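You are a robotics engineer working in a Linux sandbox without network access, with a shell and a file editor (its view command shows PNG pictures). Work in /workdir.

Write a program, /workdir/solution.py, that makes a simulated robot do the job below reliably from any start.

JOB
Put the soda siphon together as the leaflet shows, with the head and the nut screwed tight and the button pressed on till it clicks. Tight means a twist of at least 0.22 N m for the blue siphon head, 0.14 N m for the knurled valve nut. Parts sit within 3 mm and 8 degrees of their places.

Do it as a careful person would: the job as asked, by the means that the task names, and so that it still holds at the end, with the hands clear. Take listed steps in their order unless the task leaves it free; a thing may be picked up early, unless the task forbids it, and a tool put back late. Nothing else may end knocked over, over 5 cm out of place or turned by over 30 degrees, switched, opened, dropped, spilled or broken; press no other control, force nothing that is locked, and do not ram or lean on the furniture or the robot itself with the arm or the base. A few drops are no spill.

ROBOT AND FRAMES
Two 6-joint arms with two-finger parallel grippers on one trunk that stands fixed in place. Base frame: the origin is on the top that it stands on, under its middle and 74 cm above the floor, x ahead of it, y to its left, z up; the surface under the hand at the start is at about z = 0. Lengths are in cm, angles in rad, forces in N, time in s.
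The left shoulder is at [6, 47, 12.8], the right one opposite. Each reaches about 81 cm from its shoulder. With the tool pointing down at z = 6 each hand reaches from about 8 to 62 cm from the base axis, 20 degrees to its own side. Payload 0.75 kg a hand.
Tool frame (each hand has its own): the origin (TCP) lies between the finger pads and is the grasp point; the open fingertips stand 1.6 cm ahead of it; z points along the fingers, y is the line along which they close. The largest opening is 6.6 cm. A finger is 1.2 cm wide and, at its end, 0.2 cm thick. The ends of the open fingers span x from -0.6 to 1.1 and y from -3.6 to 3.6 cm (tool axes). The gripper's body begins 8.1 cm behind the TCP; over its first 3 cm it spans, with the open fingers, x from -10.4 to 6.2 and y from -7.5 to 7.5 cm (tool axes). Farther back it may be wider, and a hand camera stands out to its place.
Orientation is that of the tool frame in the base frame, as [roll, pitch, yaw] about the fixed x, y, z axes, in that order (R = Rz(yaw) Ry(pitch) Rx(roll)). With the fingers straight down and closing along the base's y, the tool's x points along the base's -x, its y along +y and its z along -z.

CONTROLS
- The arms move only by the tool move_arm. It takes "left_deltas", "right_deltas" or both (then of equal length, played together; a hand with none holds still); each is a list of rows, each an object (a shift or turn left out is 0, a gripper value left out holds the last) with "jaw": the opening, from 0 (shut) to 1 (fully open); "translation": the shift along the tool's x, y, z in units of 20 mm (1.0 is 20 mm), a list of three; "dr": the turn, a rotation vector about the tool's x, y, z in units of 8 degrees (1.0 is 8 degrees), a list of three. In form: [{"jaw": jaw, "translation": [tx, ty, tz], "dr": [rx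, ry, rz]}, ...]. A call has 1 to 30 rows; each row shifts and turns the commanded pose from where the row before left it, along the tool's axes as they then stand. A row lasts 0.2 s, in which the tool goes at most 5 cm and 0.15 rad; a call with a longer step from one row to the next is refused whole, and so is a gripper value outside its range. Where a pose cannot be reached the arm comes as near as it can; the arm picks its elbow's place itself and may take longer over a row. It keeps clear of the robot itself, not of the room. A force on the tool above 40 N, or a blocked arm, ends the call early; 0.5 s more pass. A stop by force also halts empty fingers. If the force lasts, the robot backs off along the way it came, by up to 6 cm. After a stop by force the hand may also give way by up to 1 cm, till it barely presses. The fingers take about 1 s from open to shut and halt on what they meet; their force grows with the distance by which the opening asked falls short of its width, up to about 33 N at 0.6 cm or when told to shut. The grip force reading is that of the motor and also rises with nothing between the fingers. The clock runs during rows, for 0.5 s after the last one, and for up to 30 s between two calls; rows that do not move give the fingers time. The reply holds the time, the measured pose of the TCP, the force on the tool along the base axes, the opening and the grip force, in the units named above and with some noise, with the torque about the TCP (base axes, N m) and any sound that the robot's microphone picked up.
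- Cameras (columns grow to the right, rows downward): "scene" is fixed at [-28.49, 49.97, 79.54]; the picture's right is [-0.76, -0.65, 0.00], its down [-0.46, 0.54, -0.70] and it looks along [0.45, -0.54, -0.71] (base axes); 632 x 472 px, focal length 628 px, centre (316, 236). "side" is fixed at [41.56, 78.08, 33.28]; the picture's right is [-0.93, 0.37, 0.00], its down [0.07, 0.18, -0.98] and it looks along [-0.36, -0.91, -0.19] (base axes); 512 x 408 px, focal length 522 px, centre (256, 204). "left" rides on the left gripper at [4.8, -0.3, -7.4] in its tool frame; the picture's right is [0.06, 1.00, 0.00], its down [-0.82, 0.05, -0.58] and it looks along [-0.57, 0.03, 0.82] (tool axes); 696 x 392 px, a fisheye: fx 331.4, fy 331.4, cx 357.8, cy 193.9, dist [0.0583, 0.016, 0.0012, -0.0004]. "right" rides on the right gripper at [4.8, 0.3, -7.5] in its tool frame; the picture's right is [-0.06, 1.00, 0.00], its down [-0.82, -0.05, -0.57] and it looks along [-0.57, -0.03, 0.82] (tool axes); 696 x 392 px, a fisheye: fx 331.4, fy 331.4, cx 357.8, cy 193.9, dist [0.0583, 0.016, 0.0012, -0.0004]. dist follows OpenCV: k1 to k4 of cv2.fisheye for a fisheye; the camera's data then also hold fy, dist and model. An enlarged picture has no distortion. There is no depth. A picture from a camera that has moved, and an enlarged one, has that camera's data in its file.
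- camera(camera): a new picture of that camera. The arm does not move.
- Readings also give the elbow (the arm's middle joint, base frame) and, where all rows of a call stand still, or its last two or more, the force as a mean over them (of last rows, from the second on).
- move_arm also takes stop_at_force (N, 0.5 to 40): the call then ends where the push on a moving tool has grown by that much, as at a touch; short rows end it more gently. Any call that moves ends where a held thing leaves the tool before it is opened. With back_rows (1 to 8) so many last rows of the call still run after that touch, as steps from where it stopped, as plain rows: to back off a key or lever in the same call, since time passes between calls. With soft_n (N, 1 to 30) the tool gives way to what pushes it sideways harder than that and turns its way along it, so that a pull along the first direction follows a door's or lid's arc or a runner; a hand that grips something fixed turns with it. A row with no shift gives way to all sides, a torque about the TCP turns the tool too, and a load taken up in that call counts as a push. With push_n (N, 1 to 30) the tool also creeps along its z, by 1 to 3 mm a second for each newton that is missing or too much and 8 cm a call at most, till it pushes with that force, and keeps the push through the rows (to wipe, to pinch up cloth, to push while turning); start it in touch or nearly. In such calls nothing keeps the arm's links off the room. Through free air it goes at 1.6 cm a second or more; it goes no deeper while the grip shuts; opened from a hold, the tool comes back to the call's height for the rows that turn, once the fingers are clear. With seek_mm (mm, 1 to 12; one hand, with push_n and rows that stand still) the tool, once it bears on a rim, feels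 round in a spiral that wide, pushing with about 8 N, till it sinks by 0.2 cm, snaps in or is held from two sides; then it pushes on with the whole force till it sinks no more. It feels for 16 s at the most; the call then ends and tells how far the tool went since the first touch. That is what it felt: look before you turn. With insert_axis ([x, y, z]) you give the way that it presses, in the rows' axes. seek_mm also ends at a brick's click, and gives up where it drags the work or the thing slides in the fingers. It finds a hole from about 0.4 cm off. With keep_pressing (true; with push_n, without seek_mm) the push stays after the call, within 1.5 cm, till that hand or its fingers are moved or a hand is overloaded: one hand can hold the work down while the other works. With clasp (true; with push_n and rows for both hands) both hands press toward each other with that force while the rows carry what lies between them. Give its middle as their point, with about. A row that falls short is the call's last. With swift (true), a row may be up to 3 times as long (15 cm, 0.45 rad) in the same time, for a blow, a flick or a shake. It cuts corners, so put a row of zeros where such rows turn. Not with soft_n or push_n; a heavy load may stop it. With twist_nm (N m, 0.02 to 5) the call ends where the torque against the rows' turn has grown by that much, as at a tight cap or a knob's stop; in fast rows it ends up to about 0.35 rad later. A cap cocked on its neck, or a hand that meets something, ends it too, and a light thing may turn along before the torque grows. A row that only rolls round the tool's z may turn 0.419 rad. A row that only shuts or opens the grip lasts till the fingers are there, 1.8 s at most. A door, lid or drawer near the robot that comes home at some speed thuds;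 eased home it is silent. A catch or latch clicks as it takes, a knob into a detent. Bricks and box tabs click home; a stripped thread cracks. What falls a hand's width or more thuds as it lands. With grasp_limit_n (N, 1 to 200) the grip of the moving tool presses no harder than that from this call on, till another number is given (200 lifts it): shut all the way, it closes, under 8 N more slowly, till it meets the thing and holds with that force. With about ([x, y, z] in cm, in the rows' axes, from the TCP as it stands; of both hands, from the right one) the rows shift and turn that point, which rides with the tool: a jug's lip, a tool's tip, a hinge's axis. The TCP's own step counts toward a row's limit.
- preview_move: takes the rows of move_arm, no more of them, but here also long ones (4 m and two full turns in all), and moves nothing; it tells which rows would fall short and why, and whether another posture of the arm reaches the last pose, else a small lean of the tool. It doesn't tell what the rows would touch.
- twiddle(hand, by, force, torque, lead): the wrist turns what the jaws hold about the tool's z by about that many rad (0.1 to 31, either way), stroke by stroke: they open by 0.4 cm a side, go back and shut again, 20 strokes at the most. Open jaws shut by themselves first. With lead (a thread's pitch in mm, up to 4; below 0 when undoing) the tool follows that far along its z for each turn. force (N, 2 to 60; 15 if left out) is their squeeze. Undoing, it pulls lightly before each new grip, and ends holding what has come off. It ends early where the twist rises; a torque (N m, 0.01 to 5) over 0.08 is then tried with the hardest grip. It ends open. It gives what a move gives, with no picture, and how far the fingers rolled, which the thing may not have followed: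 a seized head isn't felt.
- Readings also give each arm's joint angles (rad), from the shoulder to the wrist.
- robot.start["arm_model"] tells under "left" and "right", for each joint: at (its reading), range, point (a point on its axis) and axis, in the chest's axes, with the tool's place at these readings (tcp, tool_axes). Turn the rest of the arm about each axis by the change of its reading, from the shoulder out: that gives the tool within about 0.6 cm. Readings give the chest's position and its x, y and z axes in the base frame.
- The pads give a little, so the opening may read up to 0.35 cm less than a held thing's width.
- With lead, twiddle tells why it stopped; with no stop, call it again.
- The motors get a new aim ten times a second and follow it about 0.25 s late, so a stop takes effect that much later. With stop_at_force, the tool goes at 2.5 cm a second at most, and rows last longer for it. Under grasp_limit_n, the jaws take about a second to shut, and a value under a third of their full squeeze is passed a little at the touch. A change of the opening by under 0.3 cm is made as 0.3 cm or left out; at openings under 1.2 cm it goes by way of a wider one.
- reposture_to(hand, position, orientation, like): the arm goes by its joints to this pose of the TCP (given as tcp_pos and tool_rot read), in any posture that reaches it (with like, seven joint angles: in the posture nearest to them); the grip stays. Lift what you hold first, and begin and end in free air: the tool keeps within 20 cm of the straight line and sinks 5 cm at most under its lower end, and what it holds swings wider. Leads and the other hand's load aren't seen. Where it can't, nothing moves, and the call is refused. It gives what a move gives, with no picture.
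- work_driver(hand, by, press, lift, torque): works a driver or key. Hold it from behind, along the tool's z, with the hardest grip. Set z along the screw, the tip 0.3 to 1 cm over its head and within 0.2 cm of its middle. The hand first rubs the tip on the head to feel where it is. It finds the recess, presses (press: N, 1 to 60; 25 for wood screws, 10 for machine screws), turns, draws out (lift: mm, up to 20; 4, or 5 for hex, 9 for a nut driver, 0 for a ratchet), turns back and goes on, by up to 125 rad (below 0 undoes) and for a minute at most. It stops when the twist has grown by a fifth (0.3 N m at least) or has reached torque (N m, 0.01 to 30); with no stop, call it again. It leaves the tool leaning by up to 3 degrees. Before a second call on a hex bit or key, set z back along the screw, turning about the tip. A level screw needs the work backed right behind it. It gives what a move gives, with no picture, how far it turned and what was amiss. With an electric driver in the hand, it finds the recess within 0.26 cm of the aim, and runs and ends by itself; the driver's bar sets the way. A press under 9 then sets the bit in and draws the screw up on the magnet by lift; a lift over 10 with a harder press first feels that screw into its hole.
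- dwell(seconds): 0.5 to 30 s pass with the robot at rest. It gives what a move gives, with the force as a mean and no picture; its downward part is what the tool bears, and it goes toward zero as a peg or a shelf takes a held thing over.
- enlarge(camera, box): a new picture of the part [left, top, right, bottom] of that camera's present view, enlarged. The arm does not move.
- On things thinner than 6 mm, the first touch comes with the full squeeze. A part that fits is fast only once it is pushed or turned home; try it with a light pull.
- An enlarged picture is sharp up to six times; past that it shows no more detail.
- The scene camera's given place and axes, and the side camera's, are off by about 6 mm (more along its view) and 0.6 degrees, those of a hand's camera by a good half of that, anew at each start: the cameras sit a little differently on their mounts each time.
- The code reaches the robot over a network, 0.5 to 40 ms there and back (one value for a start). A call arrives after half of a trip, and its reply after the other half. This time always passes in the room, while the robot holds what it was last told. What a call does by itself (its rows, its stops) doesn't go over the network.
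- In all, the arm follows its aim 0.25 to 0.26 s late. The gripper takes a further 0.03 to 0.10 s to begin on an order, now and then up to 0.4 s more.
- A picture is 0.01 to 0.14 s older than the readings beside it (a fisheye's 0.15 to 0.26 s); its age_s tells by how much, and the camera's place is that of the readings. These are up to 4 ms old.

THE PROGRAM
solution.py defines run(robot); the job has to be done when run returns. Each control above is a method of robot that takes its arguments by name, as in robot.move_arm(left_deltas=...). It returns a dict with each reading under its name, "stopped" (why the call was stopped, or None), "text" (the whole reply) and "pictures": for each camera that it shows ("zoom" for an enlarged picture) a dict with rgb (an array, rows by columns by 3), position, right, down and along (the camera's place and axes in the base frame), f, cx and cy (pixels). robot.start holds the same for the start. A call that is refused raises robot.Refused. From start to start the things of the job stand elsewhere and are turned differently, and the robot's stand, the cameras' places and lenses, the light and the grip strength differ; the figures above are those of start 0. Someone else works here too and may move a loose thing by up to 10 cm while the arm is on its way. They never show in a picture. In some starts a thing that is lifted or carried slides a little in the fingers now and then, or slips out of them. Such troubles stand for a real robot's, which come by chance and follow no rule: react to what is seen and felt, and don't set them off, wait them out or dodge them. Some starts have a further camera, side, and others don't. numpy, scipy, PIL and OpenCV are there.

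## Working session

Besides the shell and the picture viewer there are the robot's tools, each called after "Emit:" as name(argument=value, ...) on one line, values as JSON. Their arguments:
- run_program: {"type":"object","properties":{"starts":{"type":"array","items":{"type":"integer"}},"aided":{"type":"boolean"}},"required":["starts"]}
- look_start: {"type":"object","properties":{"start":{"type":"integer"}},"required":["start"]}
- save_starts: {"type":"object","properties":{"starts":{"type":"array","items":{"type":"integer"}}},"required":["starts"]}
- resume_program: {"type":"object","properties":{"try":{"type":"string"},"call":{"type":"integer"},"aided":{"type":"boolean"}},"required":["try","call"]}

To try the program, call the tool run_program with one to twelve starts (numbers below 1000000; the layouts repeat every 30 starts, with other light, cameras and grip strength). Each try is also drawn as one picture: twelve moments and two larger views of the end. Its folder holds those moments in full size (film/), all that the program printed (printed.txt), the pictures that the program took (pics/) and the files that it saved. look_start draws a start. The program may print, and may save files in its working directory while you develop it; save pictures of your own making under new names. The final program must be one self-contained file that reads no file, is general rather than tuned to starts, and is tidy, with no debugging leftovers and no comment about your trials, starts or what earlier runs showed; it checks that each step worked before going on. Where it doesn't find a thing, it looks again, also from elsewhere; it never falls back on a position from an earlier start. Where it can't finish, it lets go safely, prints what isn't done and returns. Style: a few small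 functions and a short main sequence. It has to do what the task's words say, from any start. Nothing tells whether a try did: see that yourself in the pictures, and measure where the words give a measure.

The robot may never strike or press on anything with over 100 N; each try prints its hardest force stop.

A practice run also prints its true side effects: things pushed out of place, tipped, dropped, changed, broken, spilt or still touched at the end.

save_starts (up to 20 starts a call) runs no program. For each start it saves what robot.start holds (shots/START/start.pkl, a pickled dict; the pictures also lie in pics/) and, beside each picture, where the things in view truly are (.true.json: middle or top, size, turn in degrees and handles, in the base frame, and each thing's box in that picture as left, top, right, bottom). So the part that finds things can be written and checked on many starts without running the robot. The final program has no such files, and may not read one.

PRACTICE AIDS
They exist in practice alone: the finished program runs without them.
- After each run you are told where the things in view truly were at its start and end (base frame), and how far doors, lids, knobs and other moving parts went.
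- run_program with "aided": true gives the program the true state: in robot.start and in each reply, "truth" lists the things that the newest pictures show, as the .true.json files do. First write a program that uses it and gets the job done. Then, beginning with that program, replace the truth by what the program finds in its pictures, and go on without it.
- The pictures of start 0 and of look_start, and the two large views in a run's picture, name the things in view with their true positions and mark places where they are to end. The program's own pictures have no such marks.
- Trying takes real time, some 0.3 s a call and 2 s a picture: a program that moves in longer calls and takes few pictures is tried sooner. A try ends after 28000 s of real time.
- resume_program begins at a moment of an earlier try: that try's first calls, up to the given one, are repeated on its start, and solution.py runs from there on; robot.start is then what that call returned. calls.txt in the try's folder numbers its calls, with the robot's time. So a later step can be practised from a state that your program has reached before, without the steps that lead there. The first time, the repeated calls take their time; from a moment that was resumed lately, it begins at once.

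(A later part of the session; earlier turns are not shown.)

```bash
cd /workdir && cat src/05_*.py src/07_*.py
```

```text
# ---------------------------------------------------------------- the parts' shapes, and fitting them to pictures

class Shape:
    """A round part. `outline` runs round its section as (radius, height), up the outside and down the
    inside; a third item marks a corner that shows as a line."""

    CELL = 0.02

    def __init__(self, outline):
        self.corners = np.array([c[:2] for c in outline], float)
        self.crease = np.array([len(c) > 2 for c in outline])
        self.sides = np.roll(self.corners, -1, axis=0) - self.corners
        self.normals = unit(self.sides[:, ::-1] * [1, -1])
        self.radius, self.height = self.corners.max(axis=0)
        section = np.zeros((int(self.height / self.CELL) + 5, int(self.radius / self.CELL) + 5), np.uint8)
        corners = self.corners / self.CELL + [0, 2] - [10, 0] * (self.corners[:, :1] == 0)
        cv2.fillPoly(section, [np.round(corners).astype(np.int32)], 1)
        self.section = cv2.erode(section, np.ones((5, 5))) > 0
        slices = np.array_split(section[2:-2], int(np.ceil(self.height / 1.5)))
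        half = self.height / len(slices) / 2
        self.balls = [((2 * k + 1) * half, np.hypot(half, np.nonzero(rows)[1].max() * self.CELL))
                      for k, rows in enumerate(slices)]

    def holds(self, radius, height):
        rows, columns = self.section.shape
        return self.section[np.clip(height / self.CELL + 2.5, 0, rows - 1).astype(int),
                            np.clip(radius / self.CELL + 0.5, 0, columns - 1).astype(int)]

    def edges(self, eye, spacing):
        """Points on the rims and outlines seen from `eye`, and the edges' directions there."""
        points, ways, azimuth, reach = [], [], bearing(eye), np.hypot(eye[0], eye[1]) + 1e-9
        for k, (r, z) in enumerate(self.corners):
            a = np.linspace(-np.pi, np.pi, int(2 * np.pi * np.sqrt(r) / spacing), endpoint=False)
            faces = [nr * (reach * np.cos(a) - r) + nz * (eye[2] - z) > 0 for nr, nz in self.normals[[k - 1, k]]]
            a = a[(faces[0] != faces[1]) | (faces[0] & self.crease[k])] + azimuth
            points.append(np.c_[r * np.cos(a), r * np.sin(a), np.full(len(a), z)])
            ways.append(np.c_[-np.sin(a), np.cos(a), np.zeros(len(a))])
            (nr, nz), (dr, dz) = self.normals[k], self.sides[k]
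            cosine = (r - nz * (eye[2] - z) / nr) / reach if nr > 0.05 else 2
            if abs(cosine) < 1:
                n = int(min(np.hypot(dr, dz), 1.5 * np.sqrt(np.hypot(dr, dz))) / spacing)
                f = (np.arange(n)[:, None] + 0.5) / max(n, 1)
                for a in azimuth + np.arccos(cosine) * np.array([-1, 1]):
                    way = np.array([dr * np.cos(a), dr * np.sin(a), dz])
                    points.append([r * np.cos(a), r * np.sin(a), z] + f * way)
                    ways.append(np.tile(unit(way), (n, 1)))
        return np.vstack(points), np.vstack(ways)


LINE = True
SHAPES = {
    "bottle": Shape([(0, 0), (4.8, 0, LINE), (4.8, 1.7, LINE), (4.65, 1.8), (4.65, 11.6), (4.4, 13.0), (3.6, 14.2),
                     (1.76, 15.3, LINE), (1.76, 17.5, LINE), (1.24, 17.5, LINE), (1.1, 17.3), (1.1, 15.0), (0, 15.0)]),
    "tube": Shape([(0, 0), (0.5, 0, LINE), (0.5, 14.85), (1.05, 15.6), (1.05, 16.05), (1.46, 16.05, LINE),
                   (1.46, 16.5, LINE), (0.61, 16.5), (0.61, 17.4), (0.46, 17.6), (0.33, 17.6, LINE), (0, 17.6)]),
    "seal": Shape([(0.66, 0, LINE), (1.42, 0), (1.5, 0.08), (1.5, 0.82), (1.42, 0.9), (0.66, 0.9, LINE)]),
    "head": Shape([(1.95, 0, LINE), (2.4, 0, LINE), (2.4, 2.6), (2.05, 3.5), (1.75, 5.0), (1.5, 5.45, LINE),
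                   (1.05, 5.45, LINE), (1.05, 6.6, LINE), (0.72, 6.6, LINE), (0.68, 4.2), (0, 4.2),
                   (0, 2.8), (1.85, 2.8)]),
    "pin": Shape([(0, 0), (0.45, 0), (0.56, 0.12), (0.56, 1.95, LINE), (0.3, 1.95), (0.3, 4.5), (0.2, 4.7, LINE),
                  (0, 4.7)]),
    "nut": Shape([(1.07, 0, LINE), (1.47, 0, LINE), (1.56, 0.09), (1.56, 1.5, LINE), (1.38, 1.7, LINE), (0.36, 1.7, LINE),
                  (0.38, 1.4, LINE), (1.04, 1.4)]),
    "button": Shape([(0.4, 0, LINE), (1.3, 0, LINE), (1.3, 1.3), (1.1, 1.62, LINE), (0, 1.65), (0, 1.0), (0.3, 1.0)]),
}


SPOUT = np.array([(2.6, 4.4), (3.8, 4.4), (4.6, 3.7), (5.3, 2.5)])  # its middle line: radius, height on the head


class Part:
    """A part's place: the middle of its underside, and the way its axis points. `layers` names the part itself
    and what has been fitted onto it, with their heights; `spout` is the way the head's spout points."""

    def __init__(self, name, p, axis=UP, layers=None, spout=None):
        self.name, self.p, self.axis = name, np.array(p, float), unit(np.array(axis, float))
        self.layers, self.spout, self.quality = dict(layers or {name: 0.0}), spout, 0.0
        self.shape = SHAPES[name]

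    def at(self, height):
        return self.p + height * self.axis

    @property
    def height(self):
        return max(level + SHAPES[name].height for name, level in self.layers.items())

    @property
    def middle(self):
        return self.at(self.height / 2)

    @property
    def top(self):
        return self.at(self.height)

    @property
    def tilt(self):
        return np.arccos(np.clip(self.axis[2], -1, 1))

    @property
    def lying(self):
        return 0.5 < self.tilt < 2.6

    @property
    def lowest(self):
        return self.p[2] + (self.shape.corners @ [-np.sin(self.tilt), self.axis[2]]).min()

    def moved(self, R, shift):
        return Part(self.name, R @ self.p + shift, R @ self.axis, self.layers,
                    None if self.spout is None else R @ self.spout)

    def polar(self, points):
        offset = points - self.p
        height = offset @ self.axis
        return np.sqrt(np.maximum(np.sum(offset ** 2, axis=-1) - height ** 2, 0)), height

    def holds(self, points):
        radius, height = self.polar(points)
        return np.any([SHAPES[name].holds(radius, height - level) for name, level in self.layers.items()], axis=0)

    def spout_line(self, way):
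        return self.at(self.layers["head"] + SPOUT[:, 1:]) + SPOUT[:, :1] * way

    def balls(self):
        """Balls (x, y, z, radius) that enclose the part."""
        balls = [[*self.at(level + z), r] for name, level in self.layers.items() for z, r in SHAPES[name].balls]
        if "head" in self.layers:
            ways = circle(self.axis, 10) if self.spout is None else [self.spout]
            balls += [[*point, 1.0] for way in ways for point in self.spout_line(way)[1:]]
        return np.array(balls)

    def edges(self, view, blockers):
        """The part's edges that the view can show: points and their directions."""
        R = np.array([*circle(self.axis, 4)[:2], self.axis]).T
        layers = [(SHAPES[name].edges((view.c - self.at(level)) @ R, 0.07), level) for name, level in self.layers.items()]
        points = np.vstack([self.at(level) + points @ R.T for (points, _), level in layers])
        ways = np.vstack([ways @ R.T for (_, ways), _ in layers])
        uv = view.project(points)
        shown = np.all((uv > 6) & (uv < np.array(view.rgb.shape[1::-1]) - 7), axis=1)
        points, ways = points[shown], ways[shown]
        steps = np.geomspace(0.06, np.linalg.norm(view.c - points, axis=1), 90, axis=1)
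        sight = points[:, None] + unit(view.c - points)[:, None] * steps[..., None]
        hidden = np.any([thing.holds(sight).any(axis=1) for thing in (self, *blockers)], axis=0)
        return points[~hidden], ways[~hidden]


class Fingers:
    """The room that an arm's fingers take up, a little on the large side."""

    def __init__(self, arm):
        (self.p, self.R), self.opening = arm.pose, arm.opening

    def holds(self, points):
        x, y, z = np.moveaxis((points - self.p) @ self.R, -1, 0)
        back, out = 1.75 - z, np.abs(y) - self.opening / 2
        return (back > 0) & (out > -0.1) & (out < 0.4 + 0.45 * back) & (np.abs(x - 0.25) < 0.75 + 0.2 * back)


def gradients(view):
    if not hasattr(view, "slopes"):
        image = cv2.GaussianBlur(np.log(view.rgb.astype(np.float32) + 25), (0, 0), 1.3)
        view.slopes = [cv2.Sobel(image, cv2.CV_32F, *d, ksize=3, scale=1 / 8) for d in ((1, 0), (0, 1))]
        view.faint = max(3.0 * np.median(np.linalg.norm(view.slopes[0], axis=-1)), 0.004)
    return view.slopes


def edge_maps(view, blur):
    """For eight directions, how clearly an edge faces that way at each pixel (half size)."""
    gx, gy = gradients(view)
    if not hasattr(view, "maps"):
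        view.maps = []
        for a in np.arange(8) * np.pi / 8:
            along = np.linalg.norm(gx * np.float32(np.cos(a)) + gy * np.float32(np.sin(a)), axis=-1)
            across = np.linalg.norm(gy * np.float32(np.cos(a)) - gx * np.float32(np.sin(a)), axis=-1)
            power = np.maximum(along - 1.5 * across - 0.5 * view.faint, 0)
            view.maps.append(cv2.resize(power / (power + 2 * view.faint), None, fx=0.5, fy=0.5,
                                        interpolation=cv2.INTER_AREA))
    return np.array([cv2.GaussianBlur(m, (0, 0), blur) - cv2.GaussianBlur(m, (0, 0), 3 * blur + 2) * 0.7
                     for m in view.maps])


def edge_motion(view, part, pivot, freedom, blockers):
    """The edges' pixels and normals, and how the pixels move with each freedom."""
    points, ways = part.edges(view, blockers)
    distinct = np.sort(np.unique(view.project(points) // 5, axis=0, return_index=True)[1])
    points, ways = points[distinct], ways[distinct]
    uv = view.project(points)
    normals = unit(view.project(points + 0.01 * ways) - uv)[:, ::-1] * [1, -1]
    moves = freedom[:, None, :3] + np.cross(freedom[:, None, 3:], points - pivot)
    return uv, normals, (view.project(points + 0.001 * moves) - uv) / 0.001


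def nearest_edges(view, uv, normals, reach):
    """How far along each normal the clearest edge lies, and whether there is one."""
    steps = np.arange(-reach - 1, reach + 2)
    line = (uv[:, None] + normals[:, None] * steps[:, None]).astype(np.float32)
    gx, gy = (cv2.remap(g, line[..., 0], line[..., 1], cv2.INTER_LINEAR) for g in gradients(view))
    nx, ny = normals.T[:, :, None, None]
    power, across = np.linalg.norm(gx * nx + gy * ny, axis=-1), np.linalg.norm(gx * ny - gy * nx, axis=-1)
    before, here, after = power[:, :-2], power[:, 1:-1], power[:, 2:]
    peaks = (here >= before) & (here > after) & (here > view.faint) & (here > 1.5 * across[:, 1:-1])
    best = np.argmax(peaks * np.sqrt(here) * np.exp(-0.5 * (steps[1:-1] / (0.7 * reach)) ** 2), axis=1)
    pick = np.arange(len(uv)), best
    bend = np.minimum(before[pick] - 2 * here[pick] + after[pick], -1e-6)
    return steps[best + 1] + np.clip((before[pick] - after[pick]) / (2 * bend), -0.5, 0.5), peaks[pick]


def loose(shift, tilt=0.0, R=np.eye(3)):
    """Freedoms for `fit`: how far a part may lie off along, and be turned about, each axis of R."""
    spread = np.r_[np.broadcast_to(shift, 3), np.broadcast_to(tilt, 3)]
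    return (np.kron(np.eye(2), R.T) * spread[:, None])[spread > 0]


def fit(view, guess, freedom, blockers=(), pivot=None):
    """Moves a part within its freedoms till its edges lie on the picture's; `quality` is the share that do."""
    pivot = guess.middle if pivot is None else pivot

    def placed(x):
        motion = x @ freedom
        R = turn(motion[3:])
        return guess.moved(R, pivot - R @ pivot + motion[:3]), pivot + motion[:3]

    def polish(x):
        for reach in (8, 5, 4, 4):
            uv, normals, motion = edge_motion(view, *placed(x), freedom, blockers)
            if len(uv) < 20:
                return 0.0, 0.0, x
            miss, found = nearest_edges(view, uv, normals, reach)
            J, step = np.einsum("knc,nc->nk", motion, normals), np.zeros(len(x))
            for _ in range(4):
                weight = 0.15 * found / (1 + ((miss - J @ step) / (0.3 * reach)) ** 2) ** 2
                step = np.linalg.solve(J.T @ (J * weight[:, None]) + np.eye(len(x)), J.T @ (weight * miss) - x)
            x = x + step
        hits = found * np.exp(-0.5 * ((miss - J @ step) / 2.2) ** 2)
        return hits.mean() - 0.006 * x @ x, hits.mean(), x

    uv, normals, motion = edge_motion(view, guess, pivot, freedom, blockers)
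    if len(uv) < 20:
        return placed(np.zeros(len(freedom)))[0]
    every = slice(None, None, len(uv) // 200 + 1)
    uv, motion, facing = uv[every], motion[:, every], np.round(bearing(normals[every].T) / np.pi * 8).astype(int) % 8
    pixels = np.einsum("knc,lnc->kl", motion, motion) / len(uv)
    random = np.random.default_rng(0)
    trials = np.vstack([np.zeros(len(freedom)), 1.3 * random.standard_normal((4000, len(freedom)))])
    for blur in (3.0, 1.5, 0.8):
        maps = edge_maps(view, blur)
        at = np.round((uv + np.tensordot(trials, motion, 1) - 0.5) / 2).astype(int)
        score = maps[facing, np.clip(at[..., 1], 0, maps.shape[1] - 1), np.clip(at[..., 0], 0, maps.shape[2] - 1)]
        score = score.mean(axis=1) / maps.std() - 0.03 * np.sum(trials ** 2, axis=1)
        best = []
        for x in trials[np.argsort(-score)[:400]]:
            if all((x - b) @ pixels @ (x - b) > 30 for b in best) and len(best) < 4 * blur + 1:
                best.append(x)
        scatter = np.linalg.cholesky(np.linalg.inv(pixels / (2 * blur) ** 2 + 2 * np.eye(len(freedom))))
        trials = np.vstack([best] + [b + random.standard_normal((3000 // len(best), len(b))) @ scatter.T for b in best])
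    _, quality, x = max((polish(x) for x in best[:3]), key=lambda result: result[0])
    part = placed(x)[0]
    part.quality = quality
    return part


# ---------------------------------------------------------------- keeping clear of things

def balls_along(start, end, radius, spacing=2.5):
    points = np.linspace(start, end, int(np.linalg.norm(np.subtract(end, start)) / spacing) + 2)
    return np.c_[points, np.full(len(points), radius)]


MAST = np.vstack([[0, 0, 2.5, 5.7], [0, 0, 6.5, 4.5], balls_along((0, 0, 8), (-14, 0, 50), 2.5)])
PLINTH = np.vstack([[*(z * UP + 9.3 * way), 2.1] for way in circle(UP, 24) for z in (2.0, 6.5)]
                   + [[0, 0, 11, 7], balls_along((-9, 0, 2), (-15, 0, 2), 8)])
PLINTHS = np.vstack([PLINTH + [*shoulder[:2], 0, 0] for shoulder in SHOULDER.values()])
FINGER_BOXES = np.array([[(-0.6, -0.8, 0.0), (1.1, 0.8, 1.6)], [(-1.2, -1.6, -2.0), (1.7, 1.6, 0.0)],
                         [(-1.8, -2.4, -4.0), (2.1, 2.4, -2.0)], [(-2.3, -3.2, -6.0), (2.5, 3.2, -4.0)],
                         [(-2.7, -4.0, -8.1), (2.7, 4.0, -6.0)]])  # tool frame, with the fingers shut
BODY_BOXES = np.array([[(-4, -7.5, -11.5), (4, 7.5, -8.1)], [(-4, -4, -23), (4, 4, -8.1)],
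                       [(0, -1.7, -9.5), (6.4, 1.7, -6.2)], [(-10.4, -3, -14), (0, 3, -8.1)],
                       [(-13, -3, -15), (0, 3, -10.5)]])
HAND_BOXES = np.vstack([FINGER_BOXES + np.array([[0, -OPEN / 2, 0], [0, OPEN / 2, 0]]), BODY_BOXES])
HAND_MIDDLES, HAND_HALVES = HAND_BOXES.mean(axis=1), np.diff(HAND_BOXES, axis=1)[:, 0] / 2


def arm_balls(arm):
    p, R, joints, _ = chain(arm.side, arm.q)
    return np.vstack([balls_along(joints[1], joints[2], 5, 4), balls_along(joints[2], joints[3], 5, 4),
                      balls_along(joints[3], p, 5, 4), [*(p + R @ [-2, 0, -11]), 11]])


def block_balls(tube, pin):
    """Balls that fill the block in which the dip tube and the pin stand."""
    R = about_z(bearing(tube - pin))
    return np.array([[*(at_height((tube + pin) / 2, z) + R @ [x, y, 0]), 1.3]
                     for x in np.linspace(-4.8, 4.8, 7) for y in (-1.8, 0, 1.8) for z in (1.0, 3.0)])


def wood_seen(views, plan):
    """For each place on the plan, how many views show it, and how many of them show wood there."""
    return sum(view.sample(np.dstack([view.arm.unhidden, view.arm.unhidden * colour(view, "wood")]), plan.grid)
               for view in views).transpose(2, 0, 1)


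def table_end(views, side):
    """How far out to one side the wood goes; a wall may stand there."""
    plan = Plan(1.0, (19, -70), (33, 70.5))
    seen, wood = wood_seen([view for view in views if view.arm.side == side], plan).sum(axis=2)
    out = plan.y[:, 0] * np.sign(SHOULDER[side][1])
    bare = out[(out > 56) & (wood < 0.5 * seen + 0.1)]
    return bare.min() - 1 if len(bare) else 57.0


def leaflet_balls(views):
    """Balls over what hides the wood at the table's far and near side, taken to slope up like the leaflet."""
    plan = Plan(1.0, (-22, -42), (58, 42))
    seen, wood = wood_seen(views, plan)
    covered = ndimage.binary_opening(wood < 0.2 * seen + 0.01, np.ones((14, 4)))
    depth = np.cumsum(covered & (plan.x > 24), axis=1) + np.cumsum((covered & (plan.x < -6))[:, ::-1], axis=1)[:, ::-1]
    height = np.minimum(1.4 * ndimage.maximum_filter(depth, (3, 1)), 28)
    tops = np.stack([plan.x, plan.y, height - 1.5], axis=-1)[::2][height[::2] > 0]
    tops = tops[np.abs(tops[:, 0] - 15) < 40]
    return np.c_[tops, np.full(len(tops), 1.2)]


def segment_distance(points, start, end):
    along = np.clip((points - start) @ (end - start) / np.sum((end - start) ** 2), 0, 1)
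    return np.linalg.norm(points - start - along[:, None] * (end - start), axis=1)


def clearance(arm, q, balls, held=None):
    """The least gap from the arm, and the part in its hand, to the balls, the table and the wall."""
    if q is None:
        return -np.inf
    p, R, joints, _ = chain(arm.side, q)
    balls = balls[np.linalg.norm(balls[:, :3] - (p + joints[3]) / 2, axis=1) < 32]
    local = (balls[:, :3] - p) @ R
    gaps = np.linalg.norm(np.maximum(np.abs(local[:, None] - HAND_MIDDLES) - HAND_HALVES, 0), axis=-1).min(axis=1)
    gaps = np.minimum(gaps, segment_distance(balls[:, :3], joints[2], joints[3]) - 4)
    if held is not None:
        radius, height = held.polar(local)
        widest = 6.0 if held.name == "head" else held.shape.radius
        beyond = np.maximum([radius - widest, np.abs(height - held.height / 2) - held.height / 2], 0)
        gaps = np.minimum(gaps, np.hypot(*beyond) + 0.7)
    table = (p[2] + HAND_MIDDLES @ R[2] - HAND_HALVES @ np.abs(R[2]))[3:].min()
    wall = arm.wall - max(abs(joints[2, 1]) + 6, abs(joints[3, 1]) + 10, abs(p[1]) + 13)
    return min((gaps - balls[:, 3]).min(initial=9), table, wall)


def leg(side, start, end, speed):
    """Joint angles, row by row, from one stance to another; None if the joints don't allow it."""
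    change = end - start
    length = np.linalg.norm([change[0] * max(start[1], end[1]), change[1], change[2]])
    path = []
    for f in eased(max(length / (0.2 * speed), np.hypot(change[0] + change[3], change[4]) / 0.12)):
        q = inverse(side, *stance_pose(side, start + change * f))
        if not within_limits(q) or q[4] < 0.2 or path and np.abs(q - path[-1]).max() > 0.4:
            return None
        path.append(q)
    return path


def raised(side, numbers, z):
    """The stance at least z high, drawn in as far as that needs."""
    numbers = np.array([*numbers[:2], max(z, numbers[2]), *numbers[3:]])
    while numbers[1] > 15 and posture(side, *stance_pose(side, numbers)) is None:
        numbers[1] -= 2
    return numbers


def detours(side, start, end, laden):
    """Lists of stances to pass on the way, the more direct ones first. A laden hand goes round things if it can."""
    random, lowest = np.random.default_rng(0), min(start[2], end[2])

    def aside(z):
        return raised(side, start + (end - start) * random.random(5) + random.normal(0, [0.2, 8, 0, 0, 0]), z)

    yield []
    for _ in range(40 * laden):
        yield from ([aside(lowest)], [aside(lowest), aside(lowest)])
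    for z in np.arange(lowest + 3, 44, 3):
        up, over = raised(side, start, z), raised(side, end, z)
        yield from ([raised(side, (start + end) / 2, z)], [up], [over], [up, over])
        for stop in [aside(z) for _ in range(12)]:
            yield from ([stop], [up, stop, over])


def route(arm, p, R, balls, speed):
    """Joint angles, row by row, that take the tool to a pose and keep clear of the balls; None if there are none."""
    side, last = arm.side, inverse(arm.side, p, R)
    if last is None:
        return None
    start, end = stance(side, *forward(side, arm.goal)), stance(side, p, R)
    ends = [clearance(arm, q, balls, arm.held) for q in (arm.goal, last)]
    bend = min(least_bend(arm.held is not None and arm.held.name == "bottle"), arm.goal[2], last[2]) - 0.05
    for margin, straightest in ((2.0, bend), (1.0, bend), (0.3, bend - 0.3)):
        for stops in detours(side, start, end, arm.held is not None):
            stops = [start, *stops, end]
            legs = [leg(side, a, b, speed) for a, b in zip(stops, stops[1:]) if np.abs(a - b).max() > 1e-6]
            if None in legs:
                continue
            path = sum(legs, [])
            needs = np.minimum(margin, np.minimum(ends[0] - 0.2 + 0.15 * np.arange(len(path)),
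                                                  ends[1] - 0.2 + 0.15 * np.arange(len(path))[::-1]))
            if all(q[2] > straightest and clearance(arm, q, balls, arm.held) > need for q, need in zip(path, needs)):
                return path or [arm.goal]
    return None
```

```bash
cd /workdir && cat src/06_*.py; cat dev/common.py dev/full.py; cat t44.py; cat t16.py; cat P.sh; cat ed.py; cat b.sh; cat final.py
```

```text
# ---------------------------------------------------------------- finding the parts by their colours

def ring(radius, z, n=6):
    return [(radius * np.cos(a), radius * np.sin(a), z) for a in np.arange(n) * 2 * np.pi / n]


# For each part, the colours seen at points round its foot: (toward the camera, sideways, up).
LOOKS = {
    "head": [("blue", ring(1.5, 2.3) + [(0, 0, 2.3)]), ("blue", [(0, 0, 2.3)]), ("wood", ring(7, 2.3))],
    "bottle": [("blue", [(4.8, 0, 0.8), (3.7, 3.1, 0.8), (3.7, -3.1, 0.8), (2, 4.3, 0.8), (2, -4.3, 0.8)]),
               ("pale", [(0, 0, 16.5), (0, 0, 14)]), ("pale", [(0, 2.7, 13.3)]), ("pale", [(0, -2.7, 13.3)]),
               ("no blue", [(6.3, 0, 0), (4.5, 4.5, 0), (4.5, -4.5, 0)])],
    "tube": [("bright", ring(0.9, 16.9)), ("pale", ring(0.9, 16.9)), ("no bright", ring(2.8, 16.5, 8)),
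             ("pale", [(0, 0, z) for z in range(5, 16, 2)]), ("no pale", ring(2, 4))],
    "button": [("deep red", ring(0.7, 1.3)), ("red", [(0, 0, 1.3)]), ("wood", ring(2.6, 0.8))],
    "seal": [("red", ring(1.05, 0.8)), ("no deep red", ring(0.5, 0.8)), ("wood", ring(2.6, 0.4))],
    "pin": [("brass", [(0, 0, z) for z in (5, 5.6, 6.5, 7.3, 8.1)])],
    "nut": [("pale", ring(0.95, 1.6, 3)), ("pale", ring(-0.95, 1.6, 3)), ("wood", ring(2.8, 0.8, 8))],
}
FALLEN_LOOKS = dict(LOOKS, tube=[("pale", ring(0.6, 1.4) + [(0, 0, 1.4)]), ("no pale", ring(3.2, 1.0, 10))],
                    pin=[("brass", ring(0.3, 0.6) + [(0, 0, 0.6)])])
CLOSE_LOOKS = dict(FALLEN_LOOKS, bottle=[("pale", ring(3.4, 12.8, 8)), ("pale", ring(1.5, 17.5)),
                                         ("no pale", ring(7.0, 11.0, 10))])
# The fallen bottle's looks, round its middle: (toward its neck, sideways, up).
FALLEN_BOTTLE = [("blue", [(-7.9, 0, 9.4), (-7.9, 2.4, 8.8), (-7.9, -2.4, 8.8)]), ("no blue", [(-5.8, 0, 9.3)]),
                 ("pale", [(x, 0, 8.5) for x in (-5, -2, 1, 4)]), ("pale", [(7.6, 0, 5.5)]),
                 ("no pale", [(8, 4, 4.7), (8, -4, 4.7), (11, 0, 4.7), (0, 6.5, 4.7), (0, -6.5, 4.7)])]
GLARE = 248  # from this value on, a picture's red is cut off and tells nothing


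def learn_colours(arm, views):
    """Notes which pixels the open fingers cover, and how the table's wood looks to this camera."""
    red = np.sort([view.rgb[..., 0] for view in views], axis=0)[-2]
    arm.unhidden = cv2.erode(np.float32(red > 0.55 * np.median(red[:100])), np.ones((7, 7)))
    table = Plan(1.0, (0, -30), (28, 30)).grid
    wood = np.vstack([view.sample(view.rgb, table)[view.sample(arm.unhidden, table) > 0.5] for view in views])
    arm.wood, arm.wood_blue = np.median(chroma(wood[wood[:, 0] < GLARE]), axis=0), np.median(wood[:, 2])


def colour(view, name):
    """How surely each pixel has a colour, from 0 to 1."""
    if not hasattr(view, "colours"):
        rgb = cv2.GaussianBlur(view.rgb, (0, 0), 0.8)
        (a, b), glare = np.moveaxis(chroma(rgb) - view.arm.wood, -1, 0), rgb[..., 0] >= GLARE
        a = a - glare * np.median(np.r_[a[glare & (np.abs(b) < 0.08)], np.zeros(2000)])
        grey = np.where(glare, (-b - 0.14) / 0.08, (-a - 0.1) / 0.1)
        ramps = [(a - 0.15) / 0.15, (a - 0.45) / 0.2, (-b - 0.4) / 0.2, (b - 0.15) / 0.2, grey,
                 (rgb[..., 2] / view.arm.wood_blue - 1.3) / 0.4]
        red, deep, blue, brass, grey, bright = np.clip(ramps, 0, 1).astype(np.float32)
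        view.colours = {"red": red, "deep red": deep, "blue": blue, "brass": brass, "pale": grey * (1 - blue),
                        "bright": bright * (1 - blue), "wood": 1 - np.max([red, blue, brass, grey], axis=0)}
    return 1 - view.colours[name[3:]] if name.startswith("no ") else view.colours[name]


def likeness(views, looks, plan, way=None):
    """For each place on the plan, how well the views agree that a thing of these looks stands there, or lies there
    pointing this way."""
    seen, agree = np.zeros((2, len(looks), *plan.x.shape))
    for view in views:
        foot = plan.grid
        toward = unit((view.c - foot) * [1, 1, 0] + 1e-6) if way is None else way
        sideways = np.cross(UP, toward)
        weight = np.clip(40 / np.linalg.norm(view.c - foot, axis=-1), 0, 1) ** 3
        for k, (name, probes) in enumerate(looks):
            image = np.dstack([view.arm.unhidden, view.arm.unhidden * colour(view, name)])
            total = sum(view.sample(image, foot + x * toward + y * sideways + z * UP) for x, y, z in probes)
            seen[k] += weight * total[..., 0] / len(probes)
            agree[k] += weight * total[..., 1] / len(probes)
    return np.prod(agree / (seen + 0.3), axis=0)


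def likely_places(views, looks, plan, count, way=None):
    """The best places for a thing of these looks, each with its likeness."""
    score, places = cv2.GaussianBlur(likeness(views, looks, plan, way), (0, 0), 0.6), []
    for _ in range(count):
        row, column = np.unravel_index(np.argmax(score), score.shape)
        places.append((plan.points([column, row]), score[row, column]))
        score[np.hypot(plan.x - plan.x[row, column], plan.y - plan.y[row, column]) < 3.5] = 0
    return places


def fallen_bottle(views, plan):
    """The likeliest way for the bottle to lie on its side, in a list; an empty one if nothing looks like it."""
    place, score, way = max(((*likely_places(views, FALLEN_BOTTLE, plan, 1, way)[0], way) for way in circle(UP, 36)),
                            key=lambda option: option[1])
    log("fallen", place, score, way)
    return [Part("bottle", at_height(place, 4.8) - 8.75 * way, way)] if score > 0.02 else []
import base64, zlib
def T(name): return np.array(P.truth[name]['centre'],float)
def terr(part):
    t=P.truth.get(part.name)
    if t is None: return ''
    c=np.array(t['centre'],float)
    return 'terr %s tilt %s'%(part.at(part.shape.height/2)-c,t['tilt'])
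def checkpoint(bench,tag):
    st=dict(parts={k:(p.name,p.p,p.axis,p.layers,p.spout) for k,p in bench.parts.items()},fixtures=np.float32(bench.fixtures),main=bench.arms.index(bench.main),
      arms=[dict(offsets=a.offsets,mount=a.mount,way=a.way,load=a.load,wall=a.wall,goal=a.goal,aim=a.aim,wood=a.wood,wood_blue=a.wood_blue,unhidden=np.uint8(a.unhidden),
         source=None if a.source is None else ((a.source[0].name,a.source[0].p,a.source[0].axis,a.source[0].layers,a.source[0].spout),a.source[1]),held=None if a.held is None else (a.held.name,a.held.p,a.held.axis,a.held.layers,a.held.spout)) for a in bench.arms],extra={k:v for k,v in bench.__dict__.items() if k not in('arms','main','helper','fixtures','parts')})
    n=P.n+globals().get('N0',0)
    open(f'ck_{tag}.txt','w').write(f'N0={n}\nCK='+repr(base64.b64encode(zlib.compress(pickle.dumps(st))).decode())+'\n')
    log('CHECKPOINT',tag,'call',n,'t',P.t)
def restore(robot):
    st=pickle.loads(zlib.decompress(base64.b64decode(CK)))
    b=Bench(robot)
    b.parts={k:Part(*v) for k,v in st['parts'].items()}; b.fixtures=np.float64(st['fixtures']); b.main=b.arms[st['main']]; b.helper=b.other(b.main); b.__dict__.update(st['extra'])
    for a,d in zip(b.arms,st['arms']):
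        a.wood_blue=75; a.__dict__.update(d); a.unhidden=np.float32(a.unhidden); a.held=None if d['held'] is None else Part(*d['held']); a.source=d.get('source') and (Part(*d['source'][0]),d['source'][1]); a.look()
    return b
def experiment(robot): job(robot)
import glob,os,cv2,numpy as np
out=[]
for d in sorted(glob.glob('runs/037_*')+glob.glob('runs/043_*')):
    z=sorted(int(os.path.basename(f).split('_')[0]) for f in glob.glob(d+'/pics/*_zoom.png'))
    def red(n):
        im=cv2.imread(f'{d}/pics/{n:03d}_zoom.png').astype(float); return np.mean((im[...,2]>2.0*im[...,1])&(im[...,2]>60))
    for i in range(len(z)-2):
        if z[i+1]==z[i]+1 and red(z[i])>0.12 and z[i+2]-z[i+1]>8:
            im=cv2.resize(cv2.imread(f'{d}/pics/{z[i+2]:03d}_zoom.png'),(230,230)); cv2.putText(im,f'{d[-3:]} {z[i+2]} n{z[i+2]-z[i+1]}',(3,14),0,.5,(0,255,255),1); out.append(im); break
while len(out)%6: out.append(out[0]*0)
cv2.imwrite('v/m.png',np.vstack([np.hstack(out[i:i+6]) for i in range(0,len(out),6)]))
# offline planning test on layouts from truth, with noise and random moves
exec(open('off.py').read())
def log(*a): pass
def layout(n):
    d={}
    for f in glob.glob(f'/workdir/shots/{n}/pics/*.true.json'):
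        for t in json.load(open(f))['things']: d[t['name'].split()[-1]]=t
    return d
def make(n,rng,jit=0):
    d=layout(n); b=Bench.__new__(Bench); b.arms=[FakeArm('left'),FakeArm('right')]; b.parts={}; b.slack=0; b.rise=0; b.misses=[]
    for a in b.arms: a.goal=a.read=PARK
    C={k:np.array(d[k]['centre'],float) for k in LOOKS}
    tube,pin=C['tube'],C['pin']
    fx=[MAST,PLINTHS,block_balls(tube,pin)]
    if n not in(2,5,13,18,22):
        x0,y0=(d['leaflet']['centre'][0]-9.65,d['leaflet']['centre'][1]) if 'leaflet' in d else (max(c[0] for c in C.values())+6,0)
        fx.append(np.array([[x0+k,y,min(1.4*(k+1),28)-1.5,1.2] for k in range(19) for y in np.arange(y0-21,y0+21.1,2)]))
    b.fixtures=np.vstack(fx)
    for k in LOOKS: b.parts[k]=Part(k,at_height(C[k]+rng.normal(0,.15,3),IN_BLOCK.get(k,0)))
    ax=about_z(np.radians(d['head']['yaw']-92))@about_y(1.83)@UP
    sp=unit(np.cross(UP,ax))
    b.parts['head']=Part('head',at_height(C['head']-3.2*ax-1.75*sp,3.1),ax,spout=sp)
    for _ in range(jit):
        k=rng.choice(['bottle','seal','head','nut','button']); P0=b.parts[k]
        for _ in range(100):
            Q=P0.moved(np.eye(3),about_z(rng.uniform(0,6.3))[:,0]*rng.uniform(5,10))
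            if k=='head': T=about_z(rng.uniform(0,6.3)); Q=Q.moved(T,Q.middle-T@Q.middle)
            o=b.balls(without=k); q=Q.balls()
            if (np.linalg.norm(o[:,None,:3]-q[None,:,:3],axis=-1)-o[:,None,3]-q[None,:,3]).min()>1 and -6<Q.p[0]<36 and abs(Q.p[1])<39: b.parts[k]=Q; break
    b.main,b.helper=sorted(b.arms, key=lambda arm: apart(SHOULDER[arm.side], tube)); b.main.wall=np.inf; b.helper.wall=57+32.2-abs(tube[1])
    return b
S=[]
def route0(arm,p,*a):
    if route(arm,p,*a) is None: raise Trouble(f'no way to {p}')
def find(b,name):
    if not viewpoint(b,name,focus(b.parts[name])[0],11,0): raise Trouble('NOVIEW '+name)
    return b.parts[name]
def pick(b,arm,name,heading,lean,lower=0):
    part=b.parts[name]; gp=grip_pose(part,heading,lean,lower); arm.goal=PARK
    route0(arm,gp[0]-standoff(part)*gp[1][:,2],gp[1],b.balls(),14)
    g=clearance(arm,posture(arm.side,*gp),b.balls(without=name))
    arm.held=lifted(part,*gp); del b.parts[name]; arm.goal=inverse(arm.side,gp[0]+lift(part),gp[1])
    S.append(f"{name[:4]}:{'M' if arm is b.main else 'H'}{lean:.1f}"+(f"!{g:.1f}" if g<.8 else ''))
def put(b,arm,p,R):
    route0(arm,p+lift(arm.held.moved(R,p)),R,b.balls(),10); part=b.parts[arm.held.name]=settled(arm.held.moved(R,p+RNG.normal(0,.2,3)*[1,1,0])); arm.held=None
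    S[-1]+=f">({part.p[0]:.0f},{part.p[1]:.0f}){'L' if part.lying else ''}"
if __name__=='__main__':
  jit=int(sys.argv[1])
  for n in map(int,sys.argv[2:]):
    RNG=np.random.default_rng(n+100*jit); b=make(n%30,RNG,jit); S.clear(); t0=time.time()
    try:
        bring(b,'bottle')
        for name in list(SEATS)[1:]:
            fetch(b,name); S[-1]=S[-1][S[-1].index('!'):]+name if '!' in S[-1] else ''
            h=fitting_heading(b); route0(b.main,*sighting_pose(b.main.held,b.parts['bottle'],h),b.balls(),10)
            b.main.held=None; b.parts['bottle'].layers[name]=SEATS[name]
    except Trouble as e: S.append('FAIL '+str(e))
    print(n,' '.join(s for s in S if s),'| %.0fs'%(time.time()-t0),flush=True)
#!/bin/bash
# offline planning on two cores: P.sh jit first last
cd /workdir; m=$(( ($2+$3)/2 ))
OMP_NUM_THREADS=1 timeout 560 python3 t16.py $1 $(seq $2 $m) > v/p0.txt 2>&1 &
OMP_NUM_THREADS=1 timeout 560 python3 t16.py $1 $(seq $((m+1)) $3) > v/p1.txt 2>&1; wait; cat v/p0.txt v/p1.txt | cut -c1-230
def sub(f,a,b):
    f='/workdir/src/'+f; import glob; f=glob.glob(f+'*')[0]
    s=open(f).read(); assert s.count(a)==1,(f,a,s.count(a)); open(f,'w').write(s.replace(a,b))
def between(f,a,b,new):
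    "replace from the start of a up to the start of b"
    import glob; f=glob.glob('/workdir/src/'+f+'*')[0]
    s=open(f).read(); assert s.count(a)==1,(f,a,s.count(a)); i=s.index(a); j=len(s) if b is None else s.index(b,i+1); open(f,'w').write(s[:i]+new+s[j:])
#!/bin/bash
# dev build: src/0*.py + harness + experiment
cd /workdir; cat src/[01]*.py dev/harness.py "$@" > solution.py; python3 -m py_compile solution.py
# builds the tidy solution.py from src (drops dev statements)
import glob,re,ast
parts=[]
for f in sorted(glob.glob('/workdir/src/[01]*.py')):
    lines=[l for l in open(f).read().split('\n') if not re.match(r'\s*(log|show|checkpoint)\(',l)]
    parts.append('\n'.join(lines).strip('\n'))
s='\n\n\n'.join(parts)+'\n'
s=re.sub(r'\n{4,}','\n\n\n',s)
tree=ast.parse(s)
names={n.id for n in ast.walk(tree) if isinstance(n,ast.Name)}
assert not names&{'log','show','checkpoint','P','terr','open'},names&{'log','show','checkpoint','P','terr','open'}
open('/workdir/solution.py','w').write(s)
used=[n.id for n in ast.walk(tree) if isinstance(n,ast.Name) and isinstance(n.ctx,ast.Load)]+[n.attr for n in ast.walk(tree) if isinstance(n,ast.Attribute) and isinstance(n.ctx,ast.Load)]
defs=[n.name for n in ast.walk(tree) if isinstance(n,(ast.FunctionDef,ast.ClassDef))]+[n.id for n in ast.walk(tree) if isinstance(n,ast.Name) and isinstance(n.ctx,ast.Store)]+[n.attr for n in ast.walk(tree) if isinstance(n,ast.Attribute) and isinstance(n.ctx,ast.Store)]
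print('unused:',sorted({d for d in defs if d not in used}))
print(len(s.split('\n')),'lines; longest',max(map(len,s.split('\n'))))
```

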